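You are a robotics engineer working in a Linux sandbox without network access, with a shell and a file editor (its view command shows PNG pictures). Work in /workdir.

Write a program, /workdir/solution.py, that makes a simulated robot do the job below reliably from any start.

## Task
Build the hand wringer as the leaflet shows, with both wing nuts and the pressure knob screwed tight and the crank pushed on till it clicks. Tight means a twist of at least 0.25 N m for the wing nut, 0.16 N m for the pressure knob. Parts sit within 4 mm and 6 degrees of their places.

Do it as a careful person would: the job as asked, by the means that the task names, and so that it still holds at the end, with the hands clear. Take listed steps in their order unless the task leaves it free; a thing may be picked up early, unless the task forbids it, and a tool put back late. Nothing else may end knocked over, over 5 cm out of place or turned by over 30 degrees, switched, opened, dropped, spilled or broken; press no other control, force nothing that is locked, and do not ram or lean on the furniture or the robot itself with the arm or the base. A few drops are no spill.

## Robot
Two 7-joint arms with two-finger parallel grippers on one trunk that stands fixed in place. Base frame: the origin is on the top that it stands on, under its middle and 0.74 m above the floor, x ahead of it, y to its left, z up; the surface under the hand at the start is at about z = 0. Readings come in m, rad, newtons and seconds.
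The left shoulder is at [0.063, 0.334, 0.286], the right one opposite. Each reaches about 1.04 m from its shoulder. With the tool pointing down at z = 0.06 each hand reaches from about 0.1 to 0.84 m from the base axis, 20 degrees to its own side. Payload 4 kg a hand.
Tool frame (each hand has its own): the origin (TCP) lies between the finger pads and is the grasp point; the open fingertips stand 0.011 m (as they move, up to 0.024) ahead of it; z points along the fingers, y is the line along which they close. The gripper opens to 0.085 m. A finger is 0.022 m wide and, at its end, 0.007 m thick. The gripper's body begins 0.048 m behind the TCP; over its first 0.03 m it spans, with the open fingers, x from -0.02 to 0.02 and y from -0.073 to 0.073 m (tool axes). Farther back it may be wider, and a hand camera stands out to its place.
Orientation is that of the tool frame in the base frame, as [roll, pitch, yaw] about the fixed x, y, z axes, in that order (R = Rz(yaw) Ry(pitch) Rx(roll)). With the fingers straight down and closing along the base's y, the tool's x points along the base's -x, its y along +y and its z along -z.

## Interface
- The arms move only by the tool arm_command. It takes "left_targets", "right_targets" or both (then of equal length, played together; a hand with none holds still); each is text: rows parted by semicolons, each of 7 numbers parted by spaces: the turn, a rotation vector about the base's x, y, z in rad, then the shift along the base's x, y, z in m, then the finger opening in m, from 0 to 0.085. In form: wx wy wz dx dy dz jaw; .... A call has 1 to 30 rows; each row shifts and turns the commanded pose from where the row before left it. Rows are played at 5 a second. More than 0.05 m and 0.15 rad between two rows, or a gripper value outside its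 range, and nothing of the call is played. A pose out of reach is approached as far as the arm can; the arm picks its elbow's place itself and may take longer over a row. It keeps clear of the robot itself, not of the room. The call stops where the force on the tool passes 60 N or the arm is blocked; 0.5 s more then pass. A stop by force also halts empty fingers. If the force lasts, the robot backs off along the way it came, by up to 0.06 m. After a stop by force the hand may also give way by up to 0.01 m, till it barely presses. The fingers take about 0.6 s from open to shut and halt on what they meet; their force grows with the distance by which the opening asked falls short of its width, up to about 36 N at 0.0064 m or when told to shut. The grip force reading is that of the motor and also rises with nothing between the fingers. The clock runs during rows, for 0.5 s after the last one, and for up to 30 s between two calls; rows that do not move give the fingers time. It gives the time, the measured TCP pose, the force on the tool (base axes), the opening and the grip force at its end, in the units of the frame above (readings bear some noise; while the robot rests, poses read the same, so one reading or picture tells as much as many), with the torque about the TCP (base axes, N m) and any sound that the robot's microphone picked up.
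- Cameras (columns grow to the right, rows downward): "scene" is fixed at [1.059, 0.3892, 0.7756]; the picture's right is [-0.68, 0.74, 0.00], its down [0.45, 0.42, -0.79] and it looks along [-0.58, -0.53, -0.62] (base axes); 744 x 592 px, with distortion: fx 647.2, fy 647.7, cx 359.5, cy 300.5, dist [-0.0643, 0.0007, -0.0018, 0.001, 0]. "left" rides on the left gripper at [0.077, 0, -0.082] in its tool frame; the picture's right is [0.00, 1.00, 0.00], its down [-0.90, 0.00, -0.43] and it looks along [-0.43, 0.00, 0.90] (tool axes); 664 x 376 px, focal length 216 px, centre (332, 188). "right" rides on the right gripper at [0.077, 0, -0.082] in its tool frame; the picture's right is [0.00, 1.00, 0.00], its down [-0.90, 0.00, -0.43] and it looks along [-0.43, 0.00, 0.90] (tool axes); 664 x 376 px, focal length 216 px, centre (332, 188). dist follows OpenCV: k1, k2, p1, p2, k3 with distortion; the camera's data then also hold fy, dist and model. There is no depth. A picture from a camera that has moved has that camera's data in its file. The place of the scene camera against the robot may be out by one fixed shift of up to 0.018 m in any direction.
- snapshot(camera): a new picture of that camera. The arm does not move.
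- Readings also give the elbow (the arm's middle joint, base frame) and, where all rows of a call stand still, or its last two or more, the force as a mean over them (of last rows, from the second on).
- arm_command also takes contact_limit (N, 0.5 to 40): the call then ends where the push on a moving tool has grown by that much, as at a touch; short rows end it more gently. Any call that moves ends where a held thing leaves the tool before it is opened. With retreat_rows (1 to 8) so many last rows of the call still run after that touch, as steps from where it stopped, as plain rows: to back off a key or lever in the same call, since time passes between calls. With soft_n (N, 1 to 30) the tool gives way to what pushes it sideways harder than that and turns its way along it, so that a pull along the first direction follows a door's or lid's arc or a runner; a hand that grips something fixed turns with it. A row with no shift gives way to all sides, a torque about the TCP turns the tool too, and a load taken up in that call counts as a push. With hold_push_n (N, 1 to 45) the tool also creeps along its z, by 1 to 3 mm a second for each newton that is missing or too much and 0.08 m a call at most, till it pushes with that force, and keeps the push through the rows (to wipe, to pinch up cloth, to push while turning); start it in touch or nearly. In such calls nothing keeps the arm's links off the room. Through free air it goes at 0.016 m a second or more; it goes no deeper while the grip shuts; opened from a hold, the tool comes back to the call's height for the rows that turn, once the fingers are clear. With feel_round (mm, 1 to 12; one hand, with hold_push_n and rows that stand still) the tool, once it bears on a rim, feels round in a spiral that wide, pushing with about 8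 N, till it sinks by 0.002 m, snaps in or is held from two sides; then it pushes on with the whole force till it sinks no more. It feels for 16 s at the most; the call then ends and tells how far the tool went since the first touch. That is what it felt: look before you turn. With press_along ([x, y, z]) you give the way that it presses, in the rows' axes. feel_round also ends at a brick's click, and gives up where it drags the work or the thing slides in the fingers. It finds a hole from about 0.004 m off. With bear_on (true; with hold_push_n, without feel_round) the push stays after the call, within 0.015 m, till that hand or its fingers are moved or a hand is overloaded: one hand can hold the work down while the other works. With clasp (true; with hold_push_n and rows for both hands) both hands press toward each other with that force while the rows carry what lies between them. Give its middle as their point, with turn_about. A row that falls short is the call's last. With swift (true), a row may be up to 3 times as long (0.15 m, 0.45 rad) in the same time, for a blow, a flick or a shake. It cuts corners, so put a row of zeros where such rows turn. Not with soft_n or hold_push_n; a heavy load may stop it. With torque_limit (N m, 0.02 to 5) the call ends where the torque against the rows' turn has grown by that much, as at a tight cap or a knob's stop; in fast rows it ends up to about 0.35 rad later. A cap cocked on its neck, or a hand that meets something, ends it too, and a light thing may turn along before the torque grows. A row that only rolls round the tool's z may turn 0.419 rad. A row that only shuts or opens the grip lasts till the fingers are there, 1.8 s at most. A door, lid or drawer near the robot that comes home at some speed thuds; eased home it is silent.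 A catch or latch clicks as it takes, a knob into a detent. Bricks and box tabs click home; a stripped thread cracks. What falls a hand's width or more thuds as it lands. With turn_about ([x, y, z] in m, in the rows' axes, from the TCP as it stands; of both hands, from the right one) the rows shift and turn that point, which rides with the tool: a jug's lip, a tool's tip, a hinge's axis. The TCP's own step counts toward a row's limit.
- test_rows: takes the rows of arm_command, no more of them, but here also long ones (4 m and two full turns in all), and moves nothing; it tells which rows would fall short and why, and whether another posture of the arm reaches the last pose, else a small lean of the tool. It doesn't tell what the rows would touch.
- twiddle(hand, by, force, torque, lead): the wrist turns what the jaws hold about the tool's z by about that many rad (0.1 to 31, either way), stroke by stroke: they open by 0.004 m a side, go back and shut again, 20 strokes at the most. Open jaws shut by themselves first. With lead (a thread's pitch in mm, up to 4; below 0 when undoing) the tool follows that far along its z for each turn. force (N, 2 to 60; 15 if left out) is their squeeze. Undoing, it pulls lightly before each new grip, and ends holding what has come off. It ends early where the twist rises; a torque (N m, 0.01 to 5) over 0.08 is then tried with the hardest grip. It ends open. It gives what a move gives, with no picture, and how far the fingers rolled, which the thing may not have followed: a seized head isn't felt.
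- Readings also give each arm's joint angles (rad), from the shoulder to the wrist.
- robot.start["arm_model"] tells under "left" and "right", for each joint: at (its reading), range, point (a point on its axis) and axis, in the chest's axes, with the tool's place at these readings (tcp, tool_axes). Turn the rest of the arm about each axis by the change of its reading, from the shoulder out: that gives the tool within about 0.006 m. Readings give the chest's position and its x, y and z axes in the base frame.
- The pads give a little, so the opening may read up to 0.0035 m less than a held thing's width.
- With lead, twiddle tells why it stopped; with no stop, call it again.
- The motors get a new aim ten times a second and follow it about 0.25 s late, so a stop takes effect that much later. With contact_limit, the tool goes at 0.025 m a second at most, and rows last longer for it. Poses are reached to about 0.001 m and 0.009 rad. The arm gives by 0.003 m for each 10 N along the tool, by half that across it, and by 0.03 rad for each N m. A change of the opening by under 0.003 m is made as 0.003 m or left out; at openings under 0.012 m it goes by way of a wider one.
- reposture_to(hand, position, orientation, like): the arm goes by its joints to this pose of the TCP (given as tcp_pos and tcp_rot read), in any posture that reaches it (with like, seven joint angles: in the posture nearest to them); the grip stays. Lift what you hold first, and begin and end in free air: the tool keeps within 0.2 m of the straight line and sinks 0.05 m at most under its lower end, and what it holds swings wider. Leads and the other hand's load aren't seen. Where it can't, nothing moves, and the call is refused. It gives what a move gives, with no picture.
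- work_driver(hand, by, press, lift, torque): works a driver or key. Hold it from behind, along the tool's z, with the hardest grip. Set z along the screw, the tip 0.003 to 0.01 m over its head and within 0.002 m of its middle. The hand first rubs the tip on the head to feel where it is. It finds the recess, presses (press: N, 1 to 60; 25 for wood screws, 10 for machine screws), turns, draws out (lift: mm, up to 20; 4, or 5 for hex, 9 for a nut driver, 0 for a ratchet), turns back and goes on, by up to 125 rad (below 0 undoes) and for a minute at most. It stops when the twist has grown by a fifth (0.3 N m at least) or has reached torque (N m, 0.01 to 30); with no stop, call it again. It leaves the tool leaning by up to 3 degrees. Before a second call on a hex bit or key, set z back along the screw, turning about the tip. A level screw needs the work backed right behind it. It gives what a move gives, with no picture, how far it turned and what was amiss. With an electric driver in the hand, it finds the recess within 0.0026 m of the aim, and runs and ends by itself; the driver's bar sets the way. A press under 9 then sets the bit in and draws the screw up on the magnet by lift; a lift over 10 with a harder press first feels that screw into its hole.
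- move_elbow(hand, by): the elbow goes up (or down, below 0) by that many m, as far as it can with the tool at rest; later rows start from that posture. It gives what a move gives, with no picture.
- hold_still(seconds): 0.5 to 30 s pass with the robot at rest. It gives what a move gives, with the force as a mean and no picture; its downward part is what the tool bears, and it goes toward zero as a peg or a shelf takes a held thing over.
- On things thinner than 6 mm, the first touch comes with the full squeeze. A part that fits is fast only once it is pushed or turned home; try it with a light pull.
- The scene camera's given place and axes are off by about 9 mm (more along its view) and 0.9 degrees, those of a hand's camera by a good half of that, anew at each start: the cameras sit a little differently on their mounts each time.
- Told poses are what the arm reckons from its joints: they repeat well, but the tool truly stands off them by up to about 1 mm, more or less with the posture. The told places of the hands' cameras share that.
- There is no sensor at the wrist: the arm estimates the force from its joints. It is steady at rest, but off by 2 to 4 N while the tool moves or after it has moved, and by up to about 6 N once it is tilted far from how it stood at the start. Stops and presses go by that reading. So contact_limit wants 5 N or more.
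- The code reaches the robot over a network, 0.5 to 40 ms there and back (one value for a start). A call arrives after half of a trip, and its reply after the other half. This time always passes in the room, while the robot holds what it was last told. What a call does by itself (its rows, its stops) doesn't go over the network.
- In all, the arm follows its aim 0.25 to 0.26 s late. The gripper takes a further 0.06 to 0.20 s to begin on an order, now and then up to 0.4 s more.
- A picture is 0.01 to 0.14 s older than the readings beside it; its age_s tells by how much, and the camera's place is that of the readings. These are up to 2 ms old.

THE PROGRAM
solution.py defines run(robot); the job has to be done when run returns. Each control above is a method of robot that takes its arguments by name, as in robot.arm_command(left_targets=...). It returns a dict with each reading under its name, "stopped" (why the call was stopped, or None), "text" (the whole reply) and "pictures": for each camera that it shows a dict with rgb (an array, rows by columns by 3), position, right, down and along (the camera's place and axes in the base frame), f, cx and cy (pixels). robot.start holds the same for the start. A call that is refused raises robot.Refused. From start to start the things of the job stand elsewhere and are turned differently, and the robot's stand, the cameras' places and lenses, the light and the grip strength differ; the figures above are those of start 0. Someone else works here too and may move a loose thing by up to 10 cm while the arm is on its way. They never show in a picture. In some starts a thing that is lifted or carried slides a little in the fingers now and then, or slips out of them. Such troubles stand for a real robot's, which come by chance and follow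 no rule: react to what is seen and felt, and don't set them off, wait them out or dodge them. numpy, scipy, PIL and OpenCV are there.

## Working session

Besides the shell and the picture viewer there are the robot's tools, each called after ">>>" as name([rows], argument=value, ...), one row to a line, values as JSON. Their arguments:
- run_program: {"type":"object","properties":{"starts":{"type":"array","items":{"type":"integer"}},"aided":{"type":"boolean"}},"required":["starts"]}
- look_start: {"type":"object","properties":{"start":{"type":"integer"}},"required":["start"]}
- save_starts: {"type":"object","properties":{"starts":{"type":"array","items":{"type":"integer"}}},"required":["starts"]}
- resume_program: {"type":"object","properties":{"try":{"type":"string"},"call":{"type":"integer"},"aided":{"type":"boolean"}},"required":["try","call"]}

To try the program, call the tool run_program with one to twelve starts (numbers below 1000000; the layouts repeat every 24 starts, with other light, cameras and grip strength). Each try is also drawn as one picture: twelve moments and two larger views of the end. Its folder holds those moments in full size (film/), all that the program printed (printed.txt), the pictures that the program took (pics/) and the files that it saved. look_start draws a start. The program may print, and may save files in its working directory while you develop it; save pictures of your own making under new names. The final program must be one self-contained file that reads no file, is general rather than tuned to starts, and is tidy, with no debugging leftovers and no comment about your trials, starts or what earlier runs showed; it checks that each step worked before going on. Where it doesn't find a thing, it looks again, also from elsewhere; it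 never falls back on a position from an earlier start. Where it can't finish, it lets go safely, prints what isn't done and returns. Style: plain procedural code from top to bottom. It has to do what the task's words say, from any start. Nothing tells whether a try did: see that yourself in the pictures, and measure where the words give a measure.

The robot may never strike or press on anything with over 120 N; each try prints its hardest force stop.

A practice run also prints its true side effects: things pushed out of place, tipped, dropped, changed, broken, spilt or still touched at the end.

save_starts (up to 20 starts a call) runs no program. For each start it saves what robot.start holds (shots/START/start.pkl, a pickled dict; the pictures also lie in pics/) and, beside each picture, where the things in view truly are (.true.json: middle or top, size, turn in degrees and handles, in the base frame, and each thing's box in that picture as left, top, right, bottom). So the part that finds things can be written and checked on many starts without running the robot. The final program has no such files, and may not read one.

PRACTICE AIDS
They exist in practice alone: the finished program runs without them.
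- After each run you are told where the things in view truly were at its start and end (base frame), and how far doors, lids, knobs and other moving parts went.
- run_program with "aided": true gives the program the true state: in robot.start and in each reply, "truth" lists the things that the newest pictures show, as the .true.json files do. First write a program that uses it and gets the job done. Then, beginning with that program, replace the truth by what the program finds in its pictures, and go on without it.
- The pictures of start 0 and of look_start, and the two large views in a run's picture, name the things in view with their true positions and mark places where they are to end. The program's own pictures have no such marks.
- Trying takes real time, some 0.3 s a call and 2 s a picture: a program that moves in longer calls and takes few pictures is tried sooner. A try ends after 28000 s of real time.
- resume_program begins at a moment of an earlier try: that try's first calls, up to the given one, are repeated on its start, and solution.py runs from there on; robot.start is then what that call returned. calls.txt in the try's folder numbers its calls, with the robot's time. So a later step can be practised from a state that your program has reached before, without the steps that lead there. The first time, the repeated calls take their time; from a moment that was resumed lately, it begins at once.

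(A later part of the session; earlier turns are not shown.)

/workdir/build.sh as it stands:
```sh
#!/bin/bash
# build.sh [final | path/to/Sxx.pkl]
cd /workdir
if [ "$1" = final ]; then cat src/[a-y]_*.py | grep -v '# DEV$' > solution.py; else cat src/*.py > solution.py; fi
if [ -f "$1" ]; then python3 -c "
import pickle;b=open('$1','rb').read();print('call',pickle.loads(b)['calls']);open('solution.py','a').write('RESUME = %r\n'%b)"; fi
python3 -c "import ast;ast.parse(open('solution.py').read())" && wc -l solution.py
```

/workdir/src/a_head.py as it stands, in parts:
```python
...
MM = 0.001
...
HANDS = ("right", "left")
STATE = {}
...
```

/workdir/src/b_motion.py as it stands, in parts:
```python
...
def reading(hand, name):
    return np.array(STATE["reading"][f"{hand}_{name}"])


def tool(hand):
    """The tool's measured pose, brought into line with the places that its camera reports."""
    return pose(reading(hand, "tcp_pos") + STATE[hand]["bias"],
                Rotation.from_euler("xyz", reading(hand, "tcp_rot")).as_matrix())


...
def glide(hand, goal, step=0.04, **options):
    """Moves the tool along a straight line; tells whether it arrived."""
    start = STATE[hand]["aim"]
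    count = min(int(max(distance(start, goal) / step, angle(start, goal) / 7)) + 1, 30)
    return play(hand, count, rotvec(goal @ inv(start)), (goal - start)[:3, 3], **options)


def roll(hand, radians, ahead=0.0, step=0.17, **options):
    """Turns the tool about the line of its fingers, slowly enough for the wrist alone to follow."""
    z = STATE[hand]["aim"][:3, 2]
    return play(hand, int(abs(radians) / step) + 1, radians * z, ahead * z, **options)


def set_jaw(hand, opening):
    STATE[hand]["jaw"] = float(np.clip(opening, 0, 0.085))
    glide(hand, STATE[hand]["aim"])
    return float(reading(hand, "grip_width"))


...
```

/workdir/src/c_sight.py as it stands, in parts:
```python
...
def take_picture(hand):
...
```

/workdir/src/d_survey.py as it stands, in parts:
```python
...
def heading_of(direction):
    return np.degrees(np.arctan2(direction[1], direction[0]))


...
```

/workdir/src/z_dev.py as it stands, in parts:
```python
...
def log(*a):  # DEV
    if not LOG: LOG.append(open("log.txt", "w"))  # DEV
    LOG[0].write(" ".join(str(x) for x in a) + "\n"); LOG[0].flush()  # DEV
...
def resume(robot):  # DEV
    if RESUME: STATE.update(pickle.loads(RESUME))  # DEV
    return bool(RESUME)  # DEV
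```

```bash
cd /workdir && cat src/f_hands.py src/y_run.py src/z_dev.py; cat x0.py exp.sh show.sh
```

```text
# ---------------------------------------------------------------- measuring at the wringer

def near_things(thing, T, reach=0.2):
    return [other for other in loose_things([thing])
            if np.linalg.norm(middle_of(other) - T[:3, 3]) < reach + SHAPES[other["kind"]]["radius"]]


def watch(hand, thing, T):
    """Takes a picture of a part at T from the side, with the hand that doesn't hold it."""
    shape, holder = SHAPES[thing["kind"]], other_hand(hand)
    middle, points = apply(T, shape["middle"]), apply(T, shape["at"][::len(shape["at"]) // 40])
    blockers = models(near_things(thing, T, 0.05)) + [(hand_model(STATE[holder]["jaw"]), tool(holder))]
    first_ray = unit(middle - (tool(holder) @ CAMERA)[:3, 3])
    options = []
    for heading, slant, far in itertools.product(range(0, 360, 30), (40, 55, 70), (0.17, 0.22, 0.3)):
        V = view_pose(middle, far + 0.3 * shape["radius"], heading, slant)
        eye = (V @ CAMERA)[:3, 3]
        ray = unit(middle - eye)
        q, strain = postures(hand, V)
        if len(q):
            shown = ~np.any([hidden(other, apply(inv(B), points), apply(inv(B), eye)) for other, B in blockers], 0)
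            broadside = 1 - 0.8 * abs(ray @ T[:3, 1]) * (shape["radius"] > 0.06)
            options.append((shown.mean() ** 2 * (0.3 + np.linalg.norm(np.cross(ray, first_ray))) * broadside / far
                            / (1 + 0.1 * strain.min() + distance(V, STATE[hand]["aim"]) ** 0.3), V))
    return look_from(hand, [V for _, V in sorted(options, key=lambda option: -option[0])])


def register(picture, things, hiding):
    """Corrects the pose from which a picture was taken, so that it agrees with these things in it."""
    told, lens = picture["tool"], CAMERA @ STATE[picture["hand"]]["mount"]
    hiding = picture["hands"] + hiding

    def scene(x):
        return [(picture, SHAPES[thing["kind"]], thing["at"], told @ nudge(x) @ lens, hiding) for thing in things]

    offsets, share, sigma = fit_edges(scene, [0.0015] * 3 + [0.003] * 3, (5, 3, 2, 1.5))
    log("  registered", picture["hand"], offsets[:3] / MM, offsets[3:] * 1000, "%.2f" % share, sigma[:3] / MM)  # DEV
    return {**picture, "tool": told @ nudge(offsets)}


def measure(thing, T, pictures, pivot, spread, strays):
    """Fits a part that is at T to within the spread, or has strayed by one of these offsets, both taken about the
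    pivot; gives its pose and the share of its edges that were found."""
    shape = SHAPES[thing["kind"]]
    around = models(near_things(thing, T))
    views = [(picture, camera(picture), picture["hands"] + around) for picture in pictures]

    def moved(offsets):
        return pivot @ nudge(offsets) @ inv(pivot) @ T

    poses = [T] + [moved(offsets) for offsets in strays]
    starts = [0]
    for i in scan_edges(shape, poses, views).argsort()[::-1][:60]:
        if len(starts) < 5 and all(np.abs(apply(poses[i] - poses[k], shape["points"])).max() > 0.0025 for k in starts[1:]):
            starts.append(i)
    found = []
    for number, i in enumerate(starts):
        start = np.array(strays[i - 1]) * (i > 0)
        offsets, share, sigma = fit_edges(lambda x: [(p, shape, moved(start + x), C, hiding) for p, C, hiding in views],
                                          np.array(spread) * (2 if number else 1), (3, 2, 2, 1.5))
        log("    fit", (offsets + start)[:3] / MM, np.degrees((offsets + start)[3:]), "%.2f" % share, sigma[:3] / MM)  # DEV
        found.append((share - 0.05 * (number > 0), moved(start + offsets), share))
    return max(found, key=lambda one: one[0])[1:]


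def sight(hand, thing, T, place):
    """Pictures of a part at about T by this hand and by the other, brought into line with what it is to go on."""
    pictures = watch(other_hand(hand), thing, T)
    pictures = [take_picture(hand)] + pictures
    hiding = models(near_things(thing, T)) + [(SHAPES[thing["kind"]], T)]
    return pictures[0]["tool"], [register(p, place["on"], hiding) if place["on"] else p for p in pictures]


def fit_held(hand, pictures):
    """Measures how the part sits in the fingers; the first picture is this hand's own."""
    held, true = STATE[hand]["held"], pictures[0]["tool"]
    thing = held["thing"]
    radius = SHAPES[thing["kind"]]["radius"]
    slides = [(x, 0, z, 0, tip, 0) for x in np.arange(-8, 8.1) * 0.0012 for z in np.arange(-4, 8.1) * 0.0012
              for tip in np.arange(-8, 8.1) * min(0.07, 0.002 / radius)]
    T, share = measure(thing, true @ inv(held["at"]), pictures, true @ shift(z=fingertip(held["width"]) - 0.007),
                       (0.0006, 0.0002, 0.0006, 0.003, 0.004, 0.005 if radius > 0.06 else 0.015), slides)
    log("  held", thing["kind"], "slid", (inv(true @ inv(held["at"])) @ T)[:3, 3] / MM, "%.1f" % angle(true @ inv(held["at"]), T), "%.2f" % share)  # DEV
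    keep_fit(pictures, thing, T)  # DEV
    held["at"], thing["at"] = inv(T) @ true, T


# ---------------------------------------------------------------- taking and setting down

def level(thing):
    """Takes the noise out of the tilt of a thing that lies flat."""
    middle = middle_of(thing)
    for (down, _), likeness in itertools.product(RESTS[thing["kind"]], likenesses(thing["kind"])[:2]):
        now = (thing["at"] @ likeness)[:3, :3] @ down
        if between(now, -Z) < 3:
            thing["at"] = about(middle, turn_onto(now, -Z)) @ thing["at"]
            return


def nearest_likeness(kind, T, wanted):
    return min((T @ likeness for likeness in likenesses(kind)), key=lambda other: angle(other, wanted))


def close_on(hand, thing, T, grip):
    """Shuts the fingers on a part at T; tells whether they hold it, and opens them again if they don't."""
    width = set_jaw(hand, grip["width"] - 0.008)
    log("  gripped", thing["kind"], "%.1f of %.1f" % (width / MM, grip["width"] / MM))  # DEV
    if -0.0045 < width - grip["width"] < 0.002:
        STATE[hand]["held"] = {**grip, "thing": thing, "at": inv(T) @ STATE[hand]["aim"]}
    else:
        set_jaw(hand, grip["opening"])
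    return bool(STATE[hand]["held"])


def pick_up(thing, stance):
    """Looks at a part once more and lifts it; tells whether the hand has it."""
    hand, grip, kind = stance["hand"], stance["grip"], thing["kind"]
    arm = STATE[hand]
    park(other_hand(hand))
    end = stance["at"] @ grip["at"]
    heading = heading_of(-end[:3, 0])
    pictures = look_down(hand, middle_of(thing), 0.17 + 0.6 * SHAPES[kind]["radius"],
                         (heading + 90, heading - 90, heading, heading + 180))
    set_jaw(hand, grip["opening"])
    go(hand, end @ shift(z=-0.06), stance["joints"])
    pictures.append(take_picture(hand))
    if not refind(thing, pictures, 0.12):
        thing["lost"] = True
        return False
    level(thing)
    keep_fit(pictures, thing, thing["at"])  # DEV
    T = nearest_likeness(kind, thing["at"], stance["at"])
    if distance(T, stance["at"]) > 0.008 or angle(T, stance["at"]) > 12:
        return False
    end = T @ grip["at"]
    end = shift(z=max(0, 0.0008 - lowest(hand_model(grip["width"]), end))) @ end
    glide(hand, end @ shift(z=-0.035))
    if glide(hand, end, 0.01, contact_limit=14) and close_on(hand, thing, T, grip):
        glide(hand, pose(stance["place"]["rise"] * stance["place"]["way"]) @ end, 0.015)
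        return True
    glide(hand, arm["aim"] @ shift(z=-0.06))
    return False


def let_go(hand):
    """Opens the fingers and draws them back."""
    arm = STATE[hand]
    held, arm["held"] = arm["held"], None
    if held:
        set_jaw(hand, held["opening"])
    glide(hand, arm["aim"] @ shift(z=-0.06), 0.015)


def line_up(stance):
    """Brings the held part before its place and corrects its pose there; gives the tool's pose at the place."""
    hand, place = stance["hand"], stance["place"]
    thing, out = STATE[hand]["held"]["thing"], pose(place["rise"] * place["way"])
    end = stance["at"] @ STATE[hand]["held"]["at"]
    go(hand, out @ end, stance["joints"])
    for _ in range(4 * bool(place["on"])):
        told, pictures = sight(hand, thing, thing["at"], place)
        fit_held(hand, pictures)
        before, end = end, stance["at"] @ inv(thing["at"]) @ told
        glide(hand, out @ end)
        log("  corrected", (end - before)[:3, 3] / MM, "%.2f" % angle(end, before))  # DEV
        if distance(end, before) < 0.003 and angle(end, before) < 2:
            break
    return end


def set_down(stance):
    """Puts the held part at its place and lets it go."""
    hand, place = stance["hand"], stance["place"]
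    arm, way = STATE[hand], place["way"]
    thing = arm["held"]["thing"]
    for _ in range(4):
        end = line_up(stance)
        glide(hand, pose((stance["short"] or -0.002) * way) @ end, 0.01, contact_limit=14)
        left = (tool(hand) - end)[:3, 3] @ way
        log("  left", "%.1f" % (left / MM), "short", stance["short"])  # DEV
        if left < stance["short"] + 0.003:
            break
        glide(hand, pose(place["rise"] * way) @ end, 0.012)
    else:
        raise RuntimeError(f"the {thing['kind']} didn't go into its place")
    let_go(hand)
    thing["at"] = stance["at"]
    return thing


def hand_over(giving, taking):
    """Passes the held part to the other hand."""
    giver, taker, grip = giving["hand"], taking["hand"], taking["grip"]
    thing = STATE[giver]["held"]["thing"]
    go(giver, giving["at"] @ STATE[giver]["held"]["at"], giving["joints"])
    set_jaw(taker, grip["opening"])
    go(taker, taking["at"] @ grip["at"] @ shift(z=-0.075), taking["joints"])
    pictures = [take_picture(giver), take_picture(taker)]
    fit_held(giver, pictures)
    T = nearest_likeness(thing["kind"], thing["at"], taking["at"])
    end = T @ grip["at"]
    glide(taker, end @ shift(z=-0.05))
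    if not (glide(taker, end, 0.01, contact_limit=14) and close_on(taker, thing, T, grip)):
        glide(taker, end @ shift(z=-0.075))
        raise RuntimeError(f"the {thing['kind']} couldn't be handed over")
    let_go(giver)


def screw_in(stance):
    """Sets the held nut or knob on its thread and turns it until it is tight."""
    hand, place = stance["hand"], stance["place"]
    arm = STATE[hand]
    held = arm["held"]
    end = line_up(stance)
    park(other_hand(hand))
    glide(hand, end, 0.004, contact_limit=8)
    log("NOTE touch", (tool(hand) - end)[2, 3] / MM)  # DEV
    for stroke in range(30):
        q7 = reading(hand, "joint angles")[6] * arm["signs"][6]
        turned = roll(hand, min(np.pi, 2.9 - q7), 0.4 if (tool(hand) - end)[2, 3] > 0.003 else 0.15, hold_push_n=6, torque_limit=0.2)
        arm["aim"] = pose(Z * (tool(hand) - arm["aim"])[2, 3]) @ arm["aim"]
        log("NOTE stroke", stroke, "q7 %.2f turned %.2f left %.1f" % (q7, turned, (tool(hand) - end)[2, 3] / MM), reading(hand, "ft_torque"), reading(hand, "wrist_force"), reading(hand, "grip_width"))  # DEV
        if STATE["reading"]["stopped"]:
            for k in range(6):
                turned = roll(hand, 0.04, 0.02)
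                log("NOTE creep %.2f" % turned, reading(hand, "ft_torque"), reading(hand, "grip_width"))  # DEV
                if abs(reading(hand, "ft_torque")[2]) > 0.33:
                    break
            if abs(reading(hand, "ft_torque")[2]) > 0.33:
                break
        arm["held"] = None
        set_jaw(hand, 0.048)
        roll(hand, -np.pi)
        set_jaw(hand, held["width"] - 0.008)
        arm["held"] = held
    let_go(hand)
    held["thing"]["at"] = stance["at"]


def push_on(stance):
    """Pushes the held crank onto its shaft until it clicks."""
    hand, place = stance["hand"], stance["place"]
    end = line_up(stance)
    for limit in (10, 25, 40):
        glide(hand, pose(-0.004 * place["way"]) @ end, 0.004, contact_limit=limit)
        log("NOTE push", limit, (tool(hand) - end)[:3, 3] / MM, reading(hand, "wrist_force"))  # DEV
    STATE[hand]["held"]["thing"]["at"] = stance["at"]
    thing = STATE[hand]["held"]["thing"]
    let_go(hand)
    thing["at"] = stance["at"]


def seated(hand, thing, place):
    """Looks whether a part that was let go sits at its place."""
    wanted = thing["at"]
    pictures = sight(hand, thing, wanted, place)[1]
    strays = [(*up * place["way"], *lean * axis) for up in np.arange(0, place["rise"], 0.0012)
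              for axis in wanted[:3, :2].T for lean in np.arange(-4, 5) * 0.002 / SHAPES[thing["kind"]]["radius"]]
    thing["at"], share = measure(thing, wanted, pictures, pose(middle_of(thing)), [0.001] * 3 + [0.012] * 3, strays)
    keep_fit(pictures, thing, thing["at"])  # DEV
    log("  seated", thing["kind"], (inv(wanted) @ thing["at"])[:3, 3] / MM, "%.1f" % angle(thing["at"], wanted), "%.2f" % share)  # DEV
    return True


def search(thing):
    """Seeks a part that isn't where it was, ever farther from there."""
    middle, pictures = middle_of(thing) * (1, 1, 0), []
    hands = sorted(HANDS, key=lambda hand: np.linalg.norm(STATE[hand]["shoulder"] - middle) + 0.2 * (hand == "left"))
    for hand, aside, far, reach in ((hands[0], 0.05, 0.27, 0.15), (hands[0], 0.17, 0.36, 0.35), (hands[1], 0.2, 0.4, 0.6)):
        park(other_hand(hand))
        set_jaw(hand, 0.085)
        for heading in range(0, 360, 180 if aside < 0.1 else 90):
            pictures += look_down(hand, middle + apply(turn(Z, heading), aside * X), far, (heading, heading + 90, heading - 90))
        if refind(thing, pictures, reach):
            return
    raise RuntimeError(f"the {thing['kind']} wasn't found again")


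def bring(thing, goal):
    """Moves a part to its goal, by way of other places if need be."""
    for _ in range(8):
        try:
            if thing.get("lost"):
                search(thing)
            stages = plan_move(thing, goal)
            log("PLAN", thing["kind"], [(s["hand"], round(float(s["cost"]), 1), float(s["short"])) for s in stages], stages[0]["grip"]["at"][:3, 2], stages[0]["grip"]["at"][:3, 3] / MM)  # DEV
            if not pick_up(thing, stages[0]):
                continue
            if len(stages) == 4:
                hand_over(*stages[1:3])
            last = stages[-1]
            (set_down if last["place"] is not goal else screw_in if goal["use"] == "screw"
             else push_on if thing["kind"] == "crank" else set_down)(last)
            if last["place"] is goal:
                seated(last["hand"], thing, goal)
                return
        except RuntimeError as trouble:
            print(trouble)
            log("TROUBLE", trouble)  # DEV
    raise RuntimeError(f"the {thing['kind']} couldn't be fitted")


def run(robot):
    STATE.clear()
    STATE.update(robot=robot, reading=robot.start, things=[], floor=0.265)
    if not resume(robot):  # DEV
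      for hand in HANDS:
        set_up_arm(hand)
      map_the_top()
    for number, (kind, side) in enumerate(STEPS):
        if number < STATE.get("step", 0): continue  # DEV
        checkpoint(number)  # DEV
        thing = next(thing for thing in all_of(kind) if not thing.get("fitted"))
        if kind == "pressure knob":
            bring(thing, knob_socket())
            checkpoint(number + 0)  # DEV
        bring(thing, goal_of(kind, side))
        thing["fitted"] = True
    checkpoint(number + 1)  # DEV
    print("done", STATE["reading"]["clock"], time.process_time())


import pickle, time, os  # DEV
np.set_printoptions(precision=3, suppress=True, linewidth=220)  # DEV
LOG = []  # DEV
RESUME = None  # DEV
def log(*a):  # DEV
    if not LOG: LOG.append(open("log.txt", "w"))  # DEV
    LOG[0].write(" ".join(str(x) for x in a) + "\n"); LOG[0].flush()  # DEV
def keep_picture(hand, shot, picture):  # DEV
    n = STATE["count"] = STATE.get("count", -1) + 1  # DEV
    picture["number"] = n  # DEV
    state = {"things": [dict(t) for t in STATE["things"]], "mount": STATE[hand]["mount"], "arms": {h: STATE[h] for h in HANDS}}  # DEV
    reading = {k: v for k, v in STATE["reading"].items() if k not in ("pictures", "text", "truth", "arm_model")}  # DEV
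    shot = dict(shot); shot["rgb"] = cv2.imencode(".png", shot["rgb"])[1]  # DEV
    pickle.dump({"hand": hand, "shot": shot, "reading": reading, "state": state, "truth": STATE.get("truth")}, open("P%03d.pkl" % n, "wb"))  # DEV
    log("picture", n, hand, "cam-aim", (picture["tool"][:3, 3] - STATE[hand]["aim"][:3, 3]) / MM, "cam-tcp", (picture["tool"][:3, 3] - tool(hand)[:3, 3]) / MM)  # DEV
def keep_fit(pictures, thing, T):  # DEV
    shape, ims = SHAPES[thing["kind"]], []  # DEV
    for p in pictures:  # DEV
        C = camera(p); im = (255 * (p["rgb"][:, :, ::-1] / 255.) ** 0.75).astype(np.uint8)  # DEV
        U = pixels(p, apply(inv(C) @ T, shape["points"])); lo = np.maximum(U.min(0) - 25, 0).astype(int); hi = np.minimum(U.max(0) + 25, (664, 376)).astype(int)  # DEV
        if np.any(hi - lo < 5): continue  # DEV
        s = int(np.clip(450 / (hi - lo).max(), 1, 5)); im = cv2.resize(im[lo[1]:hi[1], lo[0]:hi[0]], None, fx=s, fy=s, interpolation=cv2.INTER_CUBIC)  # DEV
        for a in pixels(p, apply(inv(C) @ T, shape["at"][visible_edges(p, shape, T, C, p["hands"] + models(near_things(thing, T)))])):  # DEV
            cv2.circle(im, tuple((((a - lo + .5) * s - .5) * 16).astype(int)), 10, (255, 0, 255), -1, cv2.LINE_AA, 4)  # DEV
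        ims.append(im)  # DEV
    if ims: cv2.imwrite("F%03d.png" % STATE["count"], np.hstack([np.pad(i, ((0, max(len(j) for j in ims) - len(i)), (0, 4), (0, 0))) for i in ims]))  # DEV
    for t in STATE.get("truth") or []:  # DEV
        if t["name"].endswith(thing["kind"]) and np.linalg.norm(t["centre"] - apply(T, shape["middle"])) < 0.03:  # DEV
            log("  TRUTH", STATE["count"], "est-true", (apply(T, shape["middle"]) - t["centre"]) / MM, "yaw %.1f" % heading_of(T[:3, 0]), t.get("yaw"), "tilt", t.get("tilt"), "true in frame", apply(inv(all_of("frame")[0]["at"]), t["centre"]) / MM)  # DEV
def checkpoint(step):  # DEV
    STATE["step"] = step; log("CHECKPOINT", step, "calls", STATE.get("calls"), "clock", STATE["reading"]["clock"], "cpu %.0f" % time.process_time())  # DEV
    pickle.dump({k: v for k, v in STATE.items() if k not in ("robot", "reading")}, open("S%02d.pkl" % step, "wb"))  # DEV
def resume(robot):  # DEV
    if RESUME: STATE.update(pickle.loads(RESUME))  # DEV
    return bool(RESUME)  # DEV

def begin(robot):
    STATE.clear(); STATE.update(robot=robot, reading=robot.start); resume(robot)
    for h in HANDS: STATE[h]["aim"] = tool(h)
def note(tag, hand="right", kind="wing nut", pic=True):
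    if pic: take_picture(hand)
    t = [(t["centre"][2], t.get("yaw")) for t in STATE["truth"] if t["name"] == kind and t["centre"][2] > 0.1] if pic else ""
    log("NOTE", tag, "t %.0f" % STATE["reading"]["clock"], t, "z %.1f yaw %.0f" % (tool(hand)[2, 3] / MM, heading_of(tool(hand)[:3, 0])), reading(hand, "joint angles")[[2, 6]], "w %.1f" % (reading(hand, "grip_width") / MM), reading(hand, "gripper_force"), "T", reading(hand, "ft_torque")[2], "F", reading(hand, "wrist_force")[2])
#!/bin/bash
# exp.sh state.pkl experiment.py
cd /workdir; ./build.sh $1 >/dev/null; cat $2 >> solution.py; python3 -c "import ast;ast.parse(open('solution.py').read())"; date
#!/bin/bash
grep -E "${2:-CHECK|PLAN|TRUTH|gripped|held|corrected|  left |seated|refound|stopped|TROUBLE|refused|NOTE}" runs/$1*/log.txt | grep -v " off " | grep -v "^route\|^picture" | sed 's/; the commanded pose.*//; s/the force on the tool changed by as much as was asked/FORCE/' | cut -c1-170
```

```bash
cd /workdir && cat x1.py; ls runs; cut -c1-230 runs/014*/log.txt | head -70
```

```text
def begin(robot):
    STATE.clear(); STATE.update(robot=robot, reading=robot.start); resume(robot)
    for h in HANDS: STATE[h]["aim"] = tool(h)
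def note(tag, hand="right", kind="wing nut", pic=True):
    if pic: take_picture(hand)
    t = [(t["centre"][2], t.get("yaw")) for t in STATE["truth"] if t["name"] == kind and t["centre"][2] > 0.1] if pic else ""
    log("NOTE", tag, "t %.0f" % STATE["reading"]["clock"], t, "z %.1f yaw %.0f" % (tool(hand)[2, 3] / MM, heading_of(tool(hand)[:3, 0])), reading(hand, "joint angles")[[2, 6]], "w %.1f" % (reading(hand, "grip_width") / MM), reading(hand, "gripper_force"), "T", reading(hand, "ft_torque")[2], "F", reading(hand, "wrist_force")[2])
def run(robot):
    begin(robot); h = "right"; STATE[h]["jaw"] = 0.0
    note("start", pic=False)
    def slip():
        t = [t["yaw"] for t in STATE["truth"] if t["name"] == "wing nut" and t["centre"][2] > 0.1][0]
        return (t - heading_of(tool(h)[:3, 0]) + 90) % 180 - 90
    for k in range(20):
        if k < 8:
            roll(h, np.pi, 0.0012); note("fwd %d" % k, pic=k in (3, 7))
        else:
            for j in range(6):
                roll(h, np.pi / 6, 0.0002); note("fwd %d.%d" % (k, j))
                if abs(slip()) > 7: break
            if abs(slip()) > 7: break
        set_jaw(h, 0.048)
        roll(h, -np.pi, -0.0006)
        set_jaw(h, 0.0)
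    for k in range(10):
        if reading(h, "joint angles")[6] < -2.95: break
        roll(h, 0.1, 0, 0.05); note("creep %d slip %.0f" % (k, slip()))
003_start0
004_start0
005_start0
006_start24
007_start29
007_start30
007_start39
007_start41
007_start44
007_start45
008_start0
009_start0
010_start0
011_start0
012_start0
013_start0
014_start0
NOTE start t 814  z 210.7 yaw 0 [-0.003  0.248] w 17.9 23.9 T 0.04 F -3.4
371 arm_command {} 818.8 
    right off [0.092 0.104 1.2  ] 0.5 q [-0.044  0.077  0.216  2.122 -0.014  0.93  -2.878] F [ 3.2 -0.9  2.4] T [-0.2   0.04  0.04] w 17.9
NOTE fwd 0 t 819  z 210.7 yaw 180 [ 0.216 -2.878] w 17.9 23.5 T 0.04 F 2.4
372 arm_command {} 819.9 
    right off [-0.608  0.604  0.9  ] 0.3 q [-0.045  0.077  0.216  2.122 -0.014  0.932 -2.873] F [1.5 0.3 0.2] T [0.02 0.12 0.04] w 48.1
373 arm_command {} 824.2 
    right off [-0.004  0.702  0.1  ] 0.2 q [-0.232  0.087  0.017  2.11  -0.002  0.939  0.253] F [ 0.9  0.6 -0.3] T [-0.03 -0.12  0.  ] w 48.1
374 arm_command {} 825.3 
    right off [-0.004  0.302  0.1  ] 0.1 q [-0.232  0.087  0.019  2.11   0.     0.939  0.253] F [ 0.8 -1.5 -0.1] T [-0.15 -0.05  0.  ] w 17.9
375 arm_command {} 829.6 
    right off [0.187 0.406 0.7  ] 0.5 q [-0.017  0.079  0.243  2.124 -0.014  0.929 -2.875] F [ 2.6 -1.7  2.8] T [ 0.    0.11 -0.02] w 17.9
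NOTE fwd 1 t 830  z 209.6 yaw -180 [ 0.243 -2.875] w 17.9 36.0 T -0.02 F 2.8
376 arm_command {} 830.7 
    right off [-0.313  0.706 -1.   ] 0.5 q [-0.017  0.08   0.241  2.128 -0.014  0.923 -2.875] F [0.5 0.8 0.6] T [-0.08  0.06  0.07] w 48.1
377 arm_command {} 835.0 
    right off [-0.008  0.904 -1.3  ] 0.4 q [-0.22   0.091  0.035  2.114 -0.007  0.934  0.262] F [ 0.7  0.8 -0.4] T [-0.04  0.04 -0.13] w 48.1
378 arm_command {} 836.3 
    right off [-0.008  0.204 -1.3  ] 0.3 q [-0.22   0.091  0.037  2.114 -0.005  0.934  0.262] F [ 0.2 -1.4 -0.8] T [-0.17  0.05 -0.11] w 17.9
379 arm_command {} 840.6 
    right off [ 0.083  0.309 -0.6  ] 0.6 q [ 0.002  0.082  0.265  2.128 -0.019  0.922 -2.873] F [ 2.8 -3.1  2.9] T [ 0.2   0.04 -0.09] w 17.9
NOTE fwd 2 t 841  z 207.7 yaw 180 [ 0.265 -2.873] w 17.9 36.1 T -0.09 F 2.9
380 arm_command {} 842.1 
    right off [ 0.083  0.309 -0.7  ] 0.7 q [ 0.002  0.082  0.265  2.128 -0.019  0.922 -2.875] F [ 0.7 -0.5  0.4] T [ 0.19 -0.01 -0.15] w 48.1
381 arm_command {} 846.5 
    right off [-0.513  1.006 -2.5  ] 0.3 q [-0.206  0.093  0.044  2.117 -0.003  0.929  0.255] F [1.  1.1 1.4] T [-0.05  0.21 -0.08] w 48.1
382 arm_command {} 848.0 
    right off [-0.413  0.306 -2.6  ] 0.3 q [-0.208  0.094  0.045  2.117 -0.002  0.929  0.255] F [-0.1 -1.5  0.9] T [-0.11  0.11 -0.09] w 17.9
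383 arm_command {} 852.5 
    right off [ 0.479  0.311 -2.2  ] 0.5 q [ 0.016  0.086  0.283  2.133 -0.023  0.913 -2.864] F [ 2.9 -1.5  2.8] T [-0.12  0.02  0.04] w 17.9
384 snapshot {'camera': 'right'} None 
picture 94 right cam-aim [ 0.651  0.251 -2.025] cam-tcp [ 0.172 -0.06   0.175]
NOTE fwd 3 t 852 [(0.195, -179.0)] z 204.9 yaw 180 [ 0.283 -2.864] w 17.9 35.9 T 0.04 F 2.8
385 arm_command {} 853.7 
    right off [-0.521  0.311 -3.4  ] 0.3 q [ 0.014  0.087  0.283  2.135 -0.024  0.911 -2.859] F [1.  0.  0.4] T [-0.01 -0.06  0.02] w 47.6
386 arm_command {} 858.0 
    right off [-0.417  0.709 -3.9  ] 0.3 q [-0.202  0.096  0.054  2.122 -0.009  0.918  0.264] F [ 0.6  0.6 -0.1] T [ 0.06 -0.09 -0.07] w 47.6
387 arm_command {} 859.1 
    right off [-0.417  0.209 -3.9  ] 0.2 q [-0.202  0.096  0.054  2.122 -0.007  0.918  0.264] F [ 0.9 -1.4  0.7] T [ 0.03 -0.05 -0.05] w 17.9
388 arm_command {} 863.4 
    right off [ 0.475  0.113 -3.5  ] 0.4 q [ 0.028  0.089  0.3    2.138 -0.031  0.904 -2.85 ] F [ 2.1 -1.6  3.3] T [0.19 0.23 0.01] w 17.9
NOTE fwd 4 t 863  z 203.0 yaw -180 [ 0.3  -2.85] w 17.9 36.0 T 0.01 F 3.3
389 arm_command {} 865.0 
    right off [ 0.375  0.113 -3.6  ] 0.4 q [ 0.028  0.089  0.3    2.138 -0.031  0.904 -2.85 ] F [0.8 0.4 0.4] T [0.18 0.18 0.01] w 48.3
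390 arm_command {} 869.3 
    right off [-0.321  0.411 -5.   ] 0.3 q [-0.199  0.099  0.059  2.126 -0.009  0.913  0.265] F [ 1.7  0.4 -0.2] T [ 0.09  0.13 -0.07] w 48.3
391 arm_command {} 870.9 
    right off [ 0.1 -0.2  0.1] 0.0 q [-0.199  0.099  0.059  2.126 -0.009  0.913  0.265] F [1.6 0.1 0.3] T [ 0.09  0.13 -0.07] w 17.9
392 arm_command {} 875.2 
    right off [ 0.795 -0.3    1.   ] 0.2 q [ 0.045  0.096  0.326  2.133 -0.04   0.911 -2.838] F [ 0.5 -1.1  4.5] T [-0.27  0.08  0.16] w 17.9
NOTE fwd 5 t 875  z 201.9 yaw -180 [ 0.326 -2.838] w 17.9 35.8 T 0.16 F 4.5
393 arm_command {} 876.7 
    right off [ 0.695 -0.3    0.9  ] 0.4 q [ 0.047  0.096  0.326  2.135 -0.04   0.911 -2.843] F [ 0.8  0.  -0.5] T [-0.09  0.07  0.12] w 48.3
394 arm_command {} 881.0 
    right off [ 0.298  0.6   -1.9  ] 0.2 q [-0.188  0.101  0.063  2.133 -0.005  0.902  0.258] F [ 0.9 -1.1 -0.3] T [ 0.16  0.09 -0.06] w 48.3
395 arm_command {} 882.3 stopped in row 1 (right hand): the force on the tool passed its limit at 78 N (the readings are from after the stop); the commanded pose is now the measured one NOTE stops so far: 1, the hardest at 78 N
    right off [ 0.998 -0.2    3.5  ] 0.5 q [-0.188  0.091  0.063  2.124 -0.003  0.916  0.257] F [ 0.2  0.  11.1] T [-0.13  0.04 -0.25] w 17.7
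396 arm_command {} 886.6  NOTE stops so far: 1, the hardest at 78 N
    right off [-1.612  0.107 -1.6  ] 0.4 q [ 0.051  0.086  0.328  2.145 -0.035  0.901 -2.838] F [-3.6 -0.6 12.7] T [0.07 0.18 0.01] w 16.3
NOTE fwd 6 t 887  z 202.2 yaw -180 [ 0.328 -2.838] w 16.3 35.9 T 0.01 F 12.7
397 arm_command {} 888.1  NOTE stops so far: 1, the hardest at 78 N
    right off [-1.612  0.107 -1.6  ] 0.5 q [ 0.052  0.084  0.328  2.145 -0.035  0.899 -2.838] F [0.9 0.1 0.6] T [0.03 0.   0.01] w 48.3
398 arm_command {} 892.4  NOTE stops so far: 1, the hardest at 78 N
    right off [-0.906  1.003 -6.5  ] 0.6 q [-0.185  0.106  0.066  2.135 -0.005  0.897  0.264] F [1.2 1.2 0.5] T [-0.2   0.13 -0.05] w 48.3
399 arm_command {} 894.0  NOTE stops so far: 1, the hardest at 78 N
    right off [ 1.  -1.   4.9] 0.5 q [-0.187  0.096  0.068  2.128 -0.007  0.908  0.264] F [ 0.3 -0.1 11.5] T [-0.17  0.21 -0.18] w 16.3
400 arm_command {} 898.3  NOTE stops so far: 1, the hardest at 78 N
    right off [-1.812  0.004  0.3  ] 0.2 q [ 0.063  0.089  0.342  2.143 -0.038  0.902 -2.831] F [-5.  -1.  16.9] T [0.46 0.13 0.09] w 16.3
401 snapshot {'camera': 'right'} None 
picture 95 right cam-aim [-1.883 -0.187  0.833] cam-tcp [-0.071 -0.191  0.533]
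```

View /workdir/start0/pics/000_scene.png

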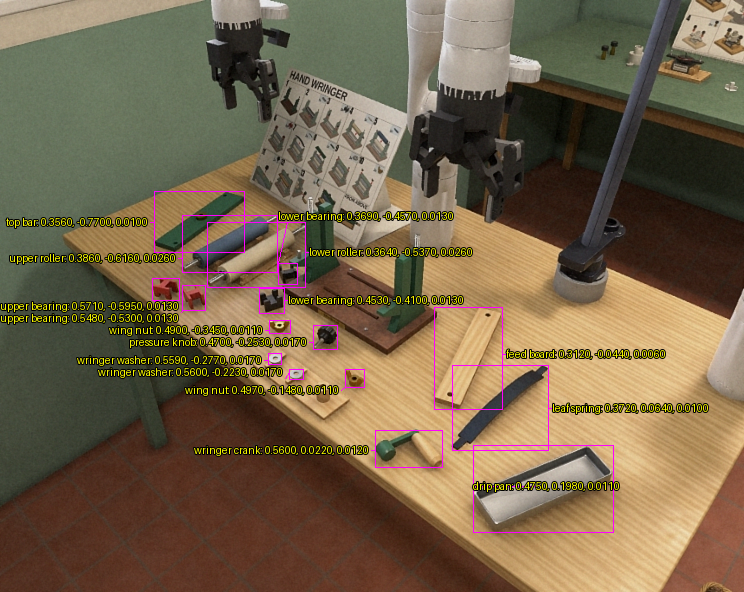

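```bash
cd /workdir && cat > x1.py <<'EOF'
def begin(robot):
    STATE.clear(); STATE.update(robot=robot, reading=robot.start); resume(robot)
    for h in HANDS: STATE[h]["aim"] = tool(h)
def note(tag, hand="right", kind="wing nut", pic=True):
    if pic: take_picture(hand)
    t = [(t["centre"][2], t.get("yaw")) for t in STATE["truth"] if t["name"] == kind and t["centre"][2] > 0.1] if pic else ""
    log("NOTE", tag, "t %.0f" % STATE["reading"]["clock"], t, "z %.1f yaw %.0f" % (tool(hand)[2, 3] / MM, heading_of(tool(hand)[:3, 0])), reading(hand, "joint angles")[[2, 6]], "w %.1f" % (reading(hand, "grip_width") / MM), reading(hand, "gripper_force"), "T", reading(hand, "ft_torque")[2], "F", reading(hand, "wrist_force")[2])
def run(robot):
    begin(robot); h = "right"; STATE[h]["jaw"] = 0.0
    note("start", pic=False)
    home = tool(h); home[2, 3] = 0.2088
    def slip():
        t = [t["yaw"] for t in STATE["truth"] if t["name"] == "wing nut" and t["centre"][2] > 0.1][0]
        return (t - heading_of(tool(h)[:3, 0]) + 90) % 180 - 90
    for k in range(20):
        if k < 10:
            roll(h, np.pi, 0.0006); note("fwd %d" % k, pic=k in (3, 7, 9))
        else:
            for j in range(6):
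                roll(h, np.pi / 6, 0.0); note("fwd %d.%d" % (k, j))
                if abs(slip()) > 7: break
            if abs(slip()) > 7: break
        set_jaw(h, 0.048)
        roll(h, -np.pi)
        STATE[h]["aim"] = tool(h); glide(h, home)
        set_jaw(h, 0.0)
    for k in range(12):
        if reading(h, "joint angles")[6] < -2.95 or abs(reading(h, "ft_torque")[2]) > 1.5: break
        roll(h, 0.1, 0, 0.05); note("creep %d slip %.0f" % (k, slip()))
EOF
./exp.sh runs/011_start0/S11.pkl x1.py
```

```text
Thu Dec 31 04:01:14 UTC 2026
```

>>> resume_program(try="011_start0", call=392, aided=true)

```text
start 0: the program ran to its end; ended at 950 s after 79 calls; force stops 0; side effects: wr nut1 is still touched; picture: runs/015_start0/film.png
truly, at the start (base frame, m): drip pan middle [0.475, 0.198, 0.011], turned 157.0 degrees; lower bearing middle [0.453, -0.41, 0.013], turned 70.0 degrees; upper bearing middle [0.571, -0.595, 0.013], turned 24.0 degrees; lower bearing middle [0.369, -0.457, 0.013], turned -27.0 degrees; upper bearing middle [0.548, -0.53, 0.013], turned 165.0 degrees; lower roller middle [0.364, -0.537, 0.026], turned 93.0 degrees; upper roller middle [0.386, -0.616, 0.026], turned 93.0 degrees; leaf spring middle [0.372, 0.064, 0.01], turned 178.0 degrees; top bar middle [0.356, -0.77, 0.01], turned 15.0 degrees; wringer washer middle [0.559, -0.277, 0.017], turned 89.0 degrees; wringer washer middle [0.56, -0.223, 0.017], turned 89.0 degrees; feed board middle [0.312, -0.044, 0.006], turned -162.0 degrees; wing nut middle [0.497, -0.148, 0.011], turned 93.0 degrees; wing nut middle [0.49, -0.345, 0.011], turned 140.0 degrees; pressure knob middle [0.47, -0.253, 0.017], turned 14.0 degrees; wringer crank middle [0.56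, 0.022, 0.012], turned 163.0 degrees
truly, at the end (base frame, m): drip pan middle [0.325, -0.29, 0.027], turned 90.0 degrees; lower bearing middle [0.326, -0.402, 0.069], turned 90.0 degrees; upper bearing middle [0.325, -0.178, 0.125], turned 90.0 degrees; lower bearing middle [0.325, -0.178, 0.069], turned 90.0 degrees; upper bearing middle [0.325, -0.402, 0.127], turned -90.0 degrees; lower roller middle [0.326, -0.273, 0.078], turned 0.0 degrees; upper roller middle [0.324, -0.29, 0.117], turned -180.0 degrees; leaf spring middle [0.326, -0.29, 0.149], turned -90.0 degrees; top bar middle [0.325, -0.289, 0.175], turned -90.0 degrees; wringer washer middle [0.307, -0.178, 0.178], turned -113.0 degrees; wringer washer middle [0.344, -0.401, 0.178], turned -82.0 degrees; feed board middle [0.312, -0.044, 0.006], turned -162.0 degrees; wing nut middle [0.497, -0.148, 0.011], turned 93.0 degrees; wing nut middle [0.344, -0.402, 0.191], turned 104.0 degrees; pressure knob middle [0.47, -0.253, 0.017], turned 14.0 degrees; wringer crank middle [0.56, 0.022, 0.012], turned 163.0 degrees
```

```bash
cd /workdir; grep -E "NOTE|stopped" runs/015*/log.txt | cut -c1-200
```

```text
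NOTE start t 814  z 210.7 yaw 0 [-0.003  0.248] w 17.9 23.9 T 0.04 F -3.4
NOTE fwd 0 t 819  z 211.0 yaw 180 [ 0.213 -2.875] w 17.9 23.5 T 0.0 F -3.1
NOTE fwd 1 t 831  z 208.5 yaw -180 [ 0.257 -2.848] w 17.9 35.9 T -0.07 F 0.1
NOTE fwd 2 t 843  z 208.0 yaw -180 [ 0.274 -2.848] w 17.9 35.7 T -0.01 F -3.1
NOTE fwd 3 t 855 [(0.195, -178.0)] z 208.6 yaw -180 [ 0.286 -2.848] w 17.9 35.7 T -0.07 F -0.3
NOTE fwd 4 t 867  z 208.7 yaw -180 [ 0.283 -2.857] w 17.9 35.3 T 0.07 F 0.0
NOTE fwd 5 t 878  z 208.7 yaw -180 [ 0.295 -2.85 ] w 17.9 36.3 T 0.06 F -0.5
NOTE fwd 6 t 890  z 207.4 yaw -180 [ 0.3   -2.854] w 17.9 36.1 T -0.1 F -2.0
NOTE fwd 7 t 903 [(0.193, -175.0)] z 208.8 yaw -180 [ 0.302 -2.848] w 17.9 36.1 T -0.15 F 0.3
NOTE fwd 8 t 914  z 208.6 yaw -180 [ 0.304 -2.845] w 17.7 35.1 T -0.02 F -0.5
NOTE fwd 9 t 927 [(0.191, -168.0)] z 208.8 yaw -180 [ 0.309 -2.847] w 17.7 36.4 T -0.16 F -2.7
NOTE fwd 10.0 t 936 [(0.191, 171.0)] z 207.2 yaw -30 [ 0.124 -0.257] w 16.8 35.7 T 0.04 F 0.3
NOTE creep 0 slip 22 t 937 [(0.191, 166.0)] z 207.1 yaw -36 [ 0.131 -0.358] w 16.8 35.5 T 0.06 F -0.4
NOTE creep 1 slip 21 t 938 [(0.191, 160.0)] z 206.9 yaw -41 [ 0.138 -0.457] w 16.8 36.2 T 0.16 F 0.4
NOTE creep 2 slip 22 t 939 [(0.191, 155.0)] z 206.7 yaw -47 [ 0.145 -0.552] w 16.8 35.7 T 0.07 F 1.4
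NOTE creep 3 slip 22 t 940 [(0.191, 149.0)] z 206.6 yaw -53 [ 0.154 -0.651] w 16.8 35.5 T 0.08 F 0.6
NOTE creep 4 slip 22 t 942 [(0.191, 143.0)] z 206.6 yaw -59 [ 0.161 -0.752] w 16.3 35.6 T -0.13 F 1.3
NOTE creep 5 slip 22 t 943 [(0.191, 138.0)] z 206.6 yaw -64 [ 0.168 -0.853] w 16.3 36.0 T 0.08 F 0.6
NOTE creep 6 slip 22 t 944 [(0.191, 132.0)] z 206.5 yaw -70 [ 0.175 -0.949] w 16.3 35.6 T -0.07 F 0.3
NOTE creep 7 slip 22 t 945 [(0.191, 126.0)] z 206.4 yaw -76 [ 0.182 -1.051] w 16.3 36.2 T 0.01 F 0.9
NOTE creep 8 slip 23 t 946 [(0.191, 121.0)] z 206.4 yaw -82 [ 0.188 -1.15 ] w 16.3 36.4 T -0.04 F 0.1
NOTE creep 9 slip 22 t 947 [(0.191, 115.0)] z 206.4 yaw -87 [ 0.195 -1.246] w 16.3 36.0 T -0.05 F 0.7
NOTE creep 10 slip 22 t 948 [(0.191, 109.0)] z 206.4 yaw -93 [ 0.202 -1.347] w 16.3 35.8 T -0.02 F 0.0
NOTE creep 11 slip 23 t 950 [(0.191, 104.0)] z 206.4 yaw -99 [ 0.209 -1.447] w 16.3 35.7 T -0.03 F 0.0
```

```bash
cd /workdir && python3 - <<'EOF'
s=open('x1.py').read()
s=s.replace("if k < 10:","if k < 11:").replace("pic=k in (3, 7, 9)","pic=k in (10,)").replace("abs(slip()) > 7","abs(slip()) > 27")
s=s.replace("for j in range(6):","for j in range(12):").replace("roll(h, np.pi / 6, 0.0)","roll(h, np.pi / 12, 0.0)")
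s=s.replace("home[2, 3] = 0.2088","home[2, 3] = 0.2093")
open('x1.py','w').write(s)
EOF
./exp.sh runs/011_start0/S11.pkl x1.py
```

```text
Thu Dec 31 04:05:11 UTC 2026
```

>>> resume_program(try="011_start0", call=392, aided=true)

```text
start 0: the program ran to its end; ended at 985 s after 116 calls; force stops 0; side effects: wr nut1 is still touched; picture: runs/016_start0/film.png
truly, at the start (base frame, m): drip pan middle [0.475, 0.198, 0.011], turned 157.0 degrees; lower bearing middle [0.453, -0.41, 0.013], turned 70.0 degrees; upper bearing middle [0.571, -0.595, 0.013], turned 24.0 degrees; lower bearing middle [0.369, -0.457, 0.013], turned -27.0 degrees; upper bearing middle [0.548, -0.53, 0.013], turned 165.0 degrees; lower roller middle [0.364, -0.537, 0.026], turned 93.0 degrees; upper roller middle [0.386, -0.616, 0.026], turned 93.0 degrees; leaf spring middle [0.372, 0.064, 0.01], turned 178.0 degrees; top bar middle [0.356, -0.77, 0.01], turned 15.0 degrees; wringer washer middle [0.559, -0.277, 0.017], turned 89.0 degrees; wringer washer middle [0.56, -0.223, 0.017], turned 89.0 degrees; feed board middle [0.312, -0.044, 0.006], turned -162.0 degrees; wing nut middle [0.497, -0.148, 0.011], turned 93.0 degrees; wing nut middle [0.49, -0.345, 0.011], turned 140.0 degrees; pressure knob middle [0.47, -0.253, 0.017], turned 14.0 degrees; wringer crank middle [0.56, 0.022, 0.012], turned 163.0 degrees
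truly, at the end (base frame, m): drip pan middle [0.325, -0.29, 0.027], turned 90.0 degrees; lower bearing middle [0.326, -0.402, 0.069], turned 90.0 degrees; upper bearing middle [0.325, -0.178, 0.125], turned 90.0 degrees; lower bearing middle [0.325, -0.178, 0.069], turned 90.0 degrees; upper bearing middle [0.325, -0.402, 0.127], turned -90.0 degrees; lower roller middle [0.326, -0.273, 0.078], turned 0.0 degrees; upper roller middle [0.324, -0.29, 0.117], turned -180.0 degrees; leaf spring middle [0.326, -0.29, 0.149], turned -90.0 degrees; top bar middle [0.325, -0.289, 0.175], turned -90.0 degrees; wringer washer middle [0.307, -0.178, 0.178], turned -113.0 degrees; wringer washer middle [0.344, -0.401, 0.178], turned -82.0 degrees; feed board middle [0.312, -0.044, 0.006], turned -162.0 degrees; wing nut middle [0.497, -0.148, 0.011], turned 93.0 degrees; wing nut middle [0.344, -0.402, 0.19], turned 63.0 degrees; pressure knob middle [0.47, -0.253, 0.017], turned 14.0 degrees; wringer crank middle [0.56, 0.022, 0.012], turned 163.0 degrees
```

```bash
cd /workdir; grep -E "NOTE|stopped" runs/016*/log.txt | cut -c1-200 | tail -n +10
```

```text
NOTE fwd 8 t 916  z 209.1 yaw 180 [ 0.3   -2.866] w 17.9 36.3 T -0.12 F 0.5
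NOTE fwd 9 t 927  z 209.8 yaw -180 [ 0.297 -2.859] w 17.9 36.1 T -0.01 F 0.4
NOTE fwd 10 t 940 [(0.191, 7.0)] z 208.8 yaw -180 [ 0.302 -2.855] w 17.9 36.0 T -0.2 F -1.2
NOTE fwd 11.0 t 949 [(0.191, -8.0)] z 209.3 yaw -15 [0.103 0.002] w 17.9 35.9 T 0.15 F -0.2
NOTE fwd 11.1 t 950 [(0.191, -23.0)] z 209.2 yaw -30 [ 0.122 -0.253] w 17.9 35.7 T 0.0 F 0.2
NOTE fwd 11.2 t 951 [(0.191, -38.0)] z 209.1 yaw -45 [ 0.14 -0.52] w 17.9 35.9 T -0.17 F 0.7
NOTE fwd 11.3 t 952 [(0.191, -53.0)] z 209.0 yaw -60 [ 0.155 -0.784] w 17.7 35.5 T 0.02 F -0.4
NOTE fwd 11.4 t 953 [(0.191, -68.0)] z 209.0 yaw -75 [ 0.171 -1.042] w 17.7 36.0 T -0.09 F 0.7
NOTE fwd 11.5 t 954 [(0.191, -82.0)] z 208.9 yaw -90 [ 0.188 -1.302] w 17.7 36.3 T 0.02 F 0.2
NOTE fwd 11.6 t 955 [(0.19, -97.0)] z 208.8 yaw -105 [ 0.206 -1.56 ] w 17.7 35.8 T -0.07 F 0.5
NOTE fwd 11.7 t 956 [(0.19, -112.0)] z 208.8 yaw -120 [ 0.223 -1.819] w 17.7 36.0 T -0.01 F 1.3
NOTE fwd 11.8 t 957 [(0.19, -126.0)] z 208.8 yaw -135 [ 0.241 -2.075] w 17.7 36.1 T -0.06 F -0.7
NOTE fwd 11.9 t 958 [(0.19, -134.0)] z 208.6 yaw -150 [ 0.258 -2.339] w 17.3 36.0 T -0.09 F 0.5
NOTE fwd 11.10 t 960 [(0.19, -144.0)] z 209.1 yaw -165 [ 0.276 -2.595] w 16.8 35.8 T -0.01 F -0.4
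NOTE fwd 11.11 t 960 [(0.19, -159.0)] z 209.1 yaw -180 [ 0.293 -2.857] w 16.8 35.9 T -0.07 F -0.1
NOTE fwd 12.0 t 969 [(0.19, -173.0)] z 209.7 yaw -15 [0.101 0.002] w 16.8 35.6 T 0.03 F 0.4
NOTE fwd 12.1 t 970 [(0.19, 172.0)] z 209.7 yaw -30 [ 0.119 -0.262] w 16.8 35.8 T -0.01 F 1.1
NOTE fwd 12.2 t 971 [(0.19, 156.0)] z 209.6 yaw -45 [ 0.136 -0.527] w 16.8 35.7 T 0.05 F 1.5
NOTE fwd 12.3 t 972 [(0.19, 142.0)] z 209.5 yaw -60 [ 0.155 -0.785] w 16.8 35.7 T 0.01 F 1.1
NOTE fwd 12.4 t 973 [(0.19, 127.0)] z 209.6 yaw -75 [ 0.173 -1.042] w 16.8 36.2 T 0.15 F -0.4
NOTE fwd 12.5 t 974 [(0.19, 116.0)] z 209.6 yaw -89 [ 0.192 -1.29 ] w 16.8 36.2 T 0.14 F -0.3
NOTE fwd 12.6 t 975 [(0.19, 105.0)] z 209.6 yaw -104 [ 0.209 -1.548] w 17.3 35.8 T 0.39 F 0.9
NOTE creep 0 slip 31 t 976 [(0.19, 101.0)] z 209.5 yaw -110 [ 0.216 -1.641] w 17.3 35.4 T 0.63 F 0.8
NOTE creep 1 slip 31 t 977 [(0.19, 96.0)] z 209.5 yaw -115 [ 0.223 -1.738] w 17.7 35.4 T 0.72 F 1.1
NOTE creep 2 slip 32 t 978 [(0.19, 91.0)] z 209.5 yaw -121 [ 0.23  -1.833] w 17.7 36.0 T 0.74 F 0.8
NOTE creep 3 slip 32 t 980 [(0.19, 86.0)] z 209.5 yaw -126 [ 0.237 -1.925] w 17.9 35.7 T 1.02 F -0.2
NOTE creep 4 slip 33 t 981 [(0.19, 81.0)] z 209.5 yaw -132 [ 0.244 -2.016] w 17.9 35.8 T 0.77 F 0.5
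NOTE creep 5 slip 33 t 982 [(0.19, 76.0)] z 209.5 yaw -137 [ 0.251 -2.112] w 18.4 36.0 T 0.95 F 0.9
NOTE creep 6 slip 34 t 983 [(0.19, 71.0)] z 209.5 yaw -143 [ 0.257 -2.204] w 18.9 35.5 T 1.16 F 0.6
NOTE creep 7 slip 35 t 984 [(0.19, 67.0)] z 209.5 yaw -148 [ 0.265 -2.3  ] w 19.6 35.5 T 1.22 F 0.3
NOTE creep 8 slip 37 t 985 [(0.19, 63.0)] z 209.4 yaw -154 [ 0.272 -2.395] w 20.7 36.0 T 1.55 F -0.2
```

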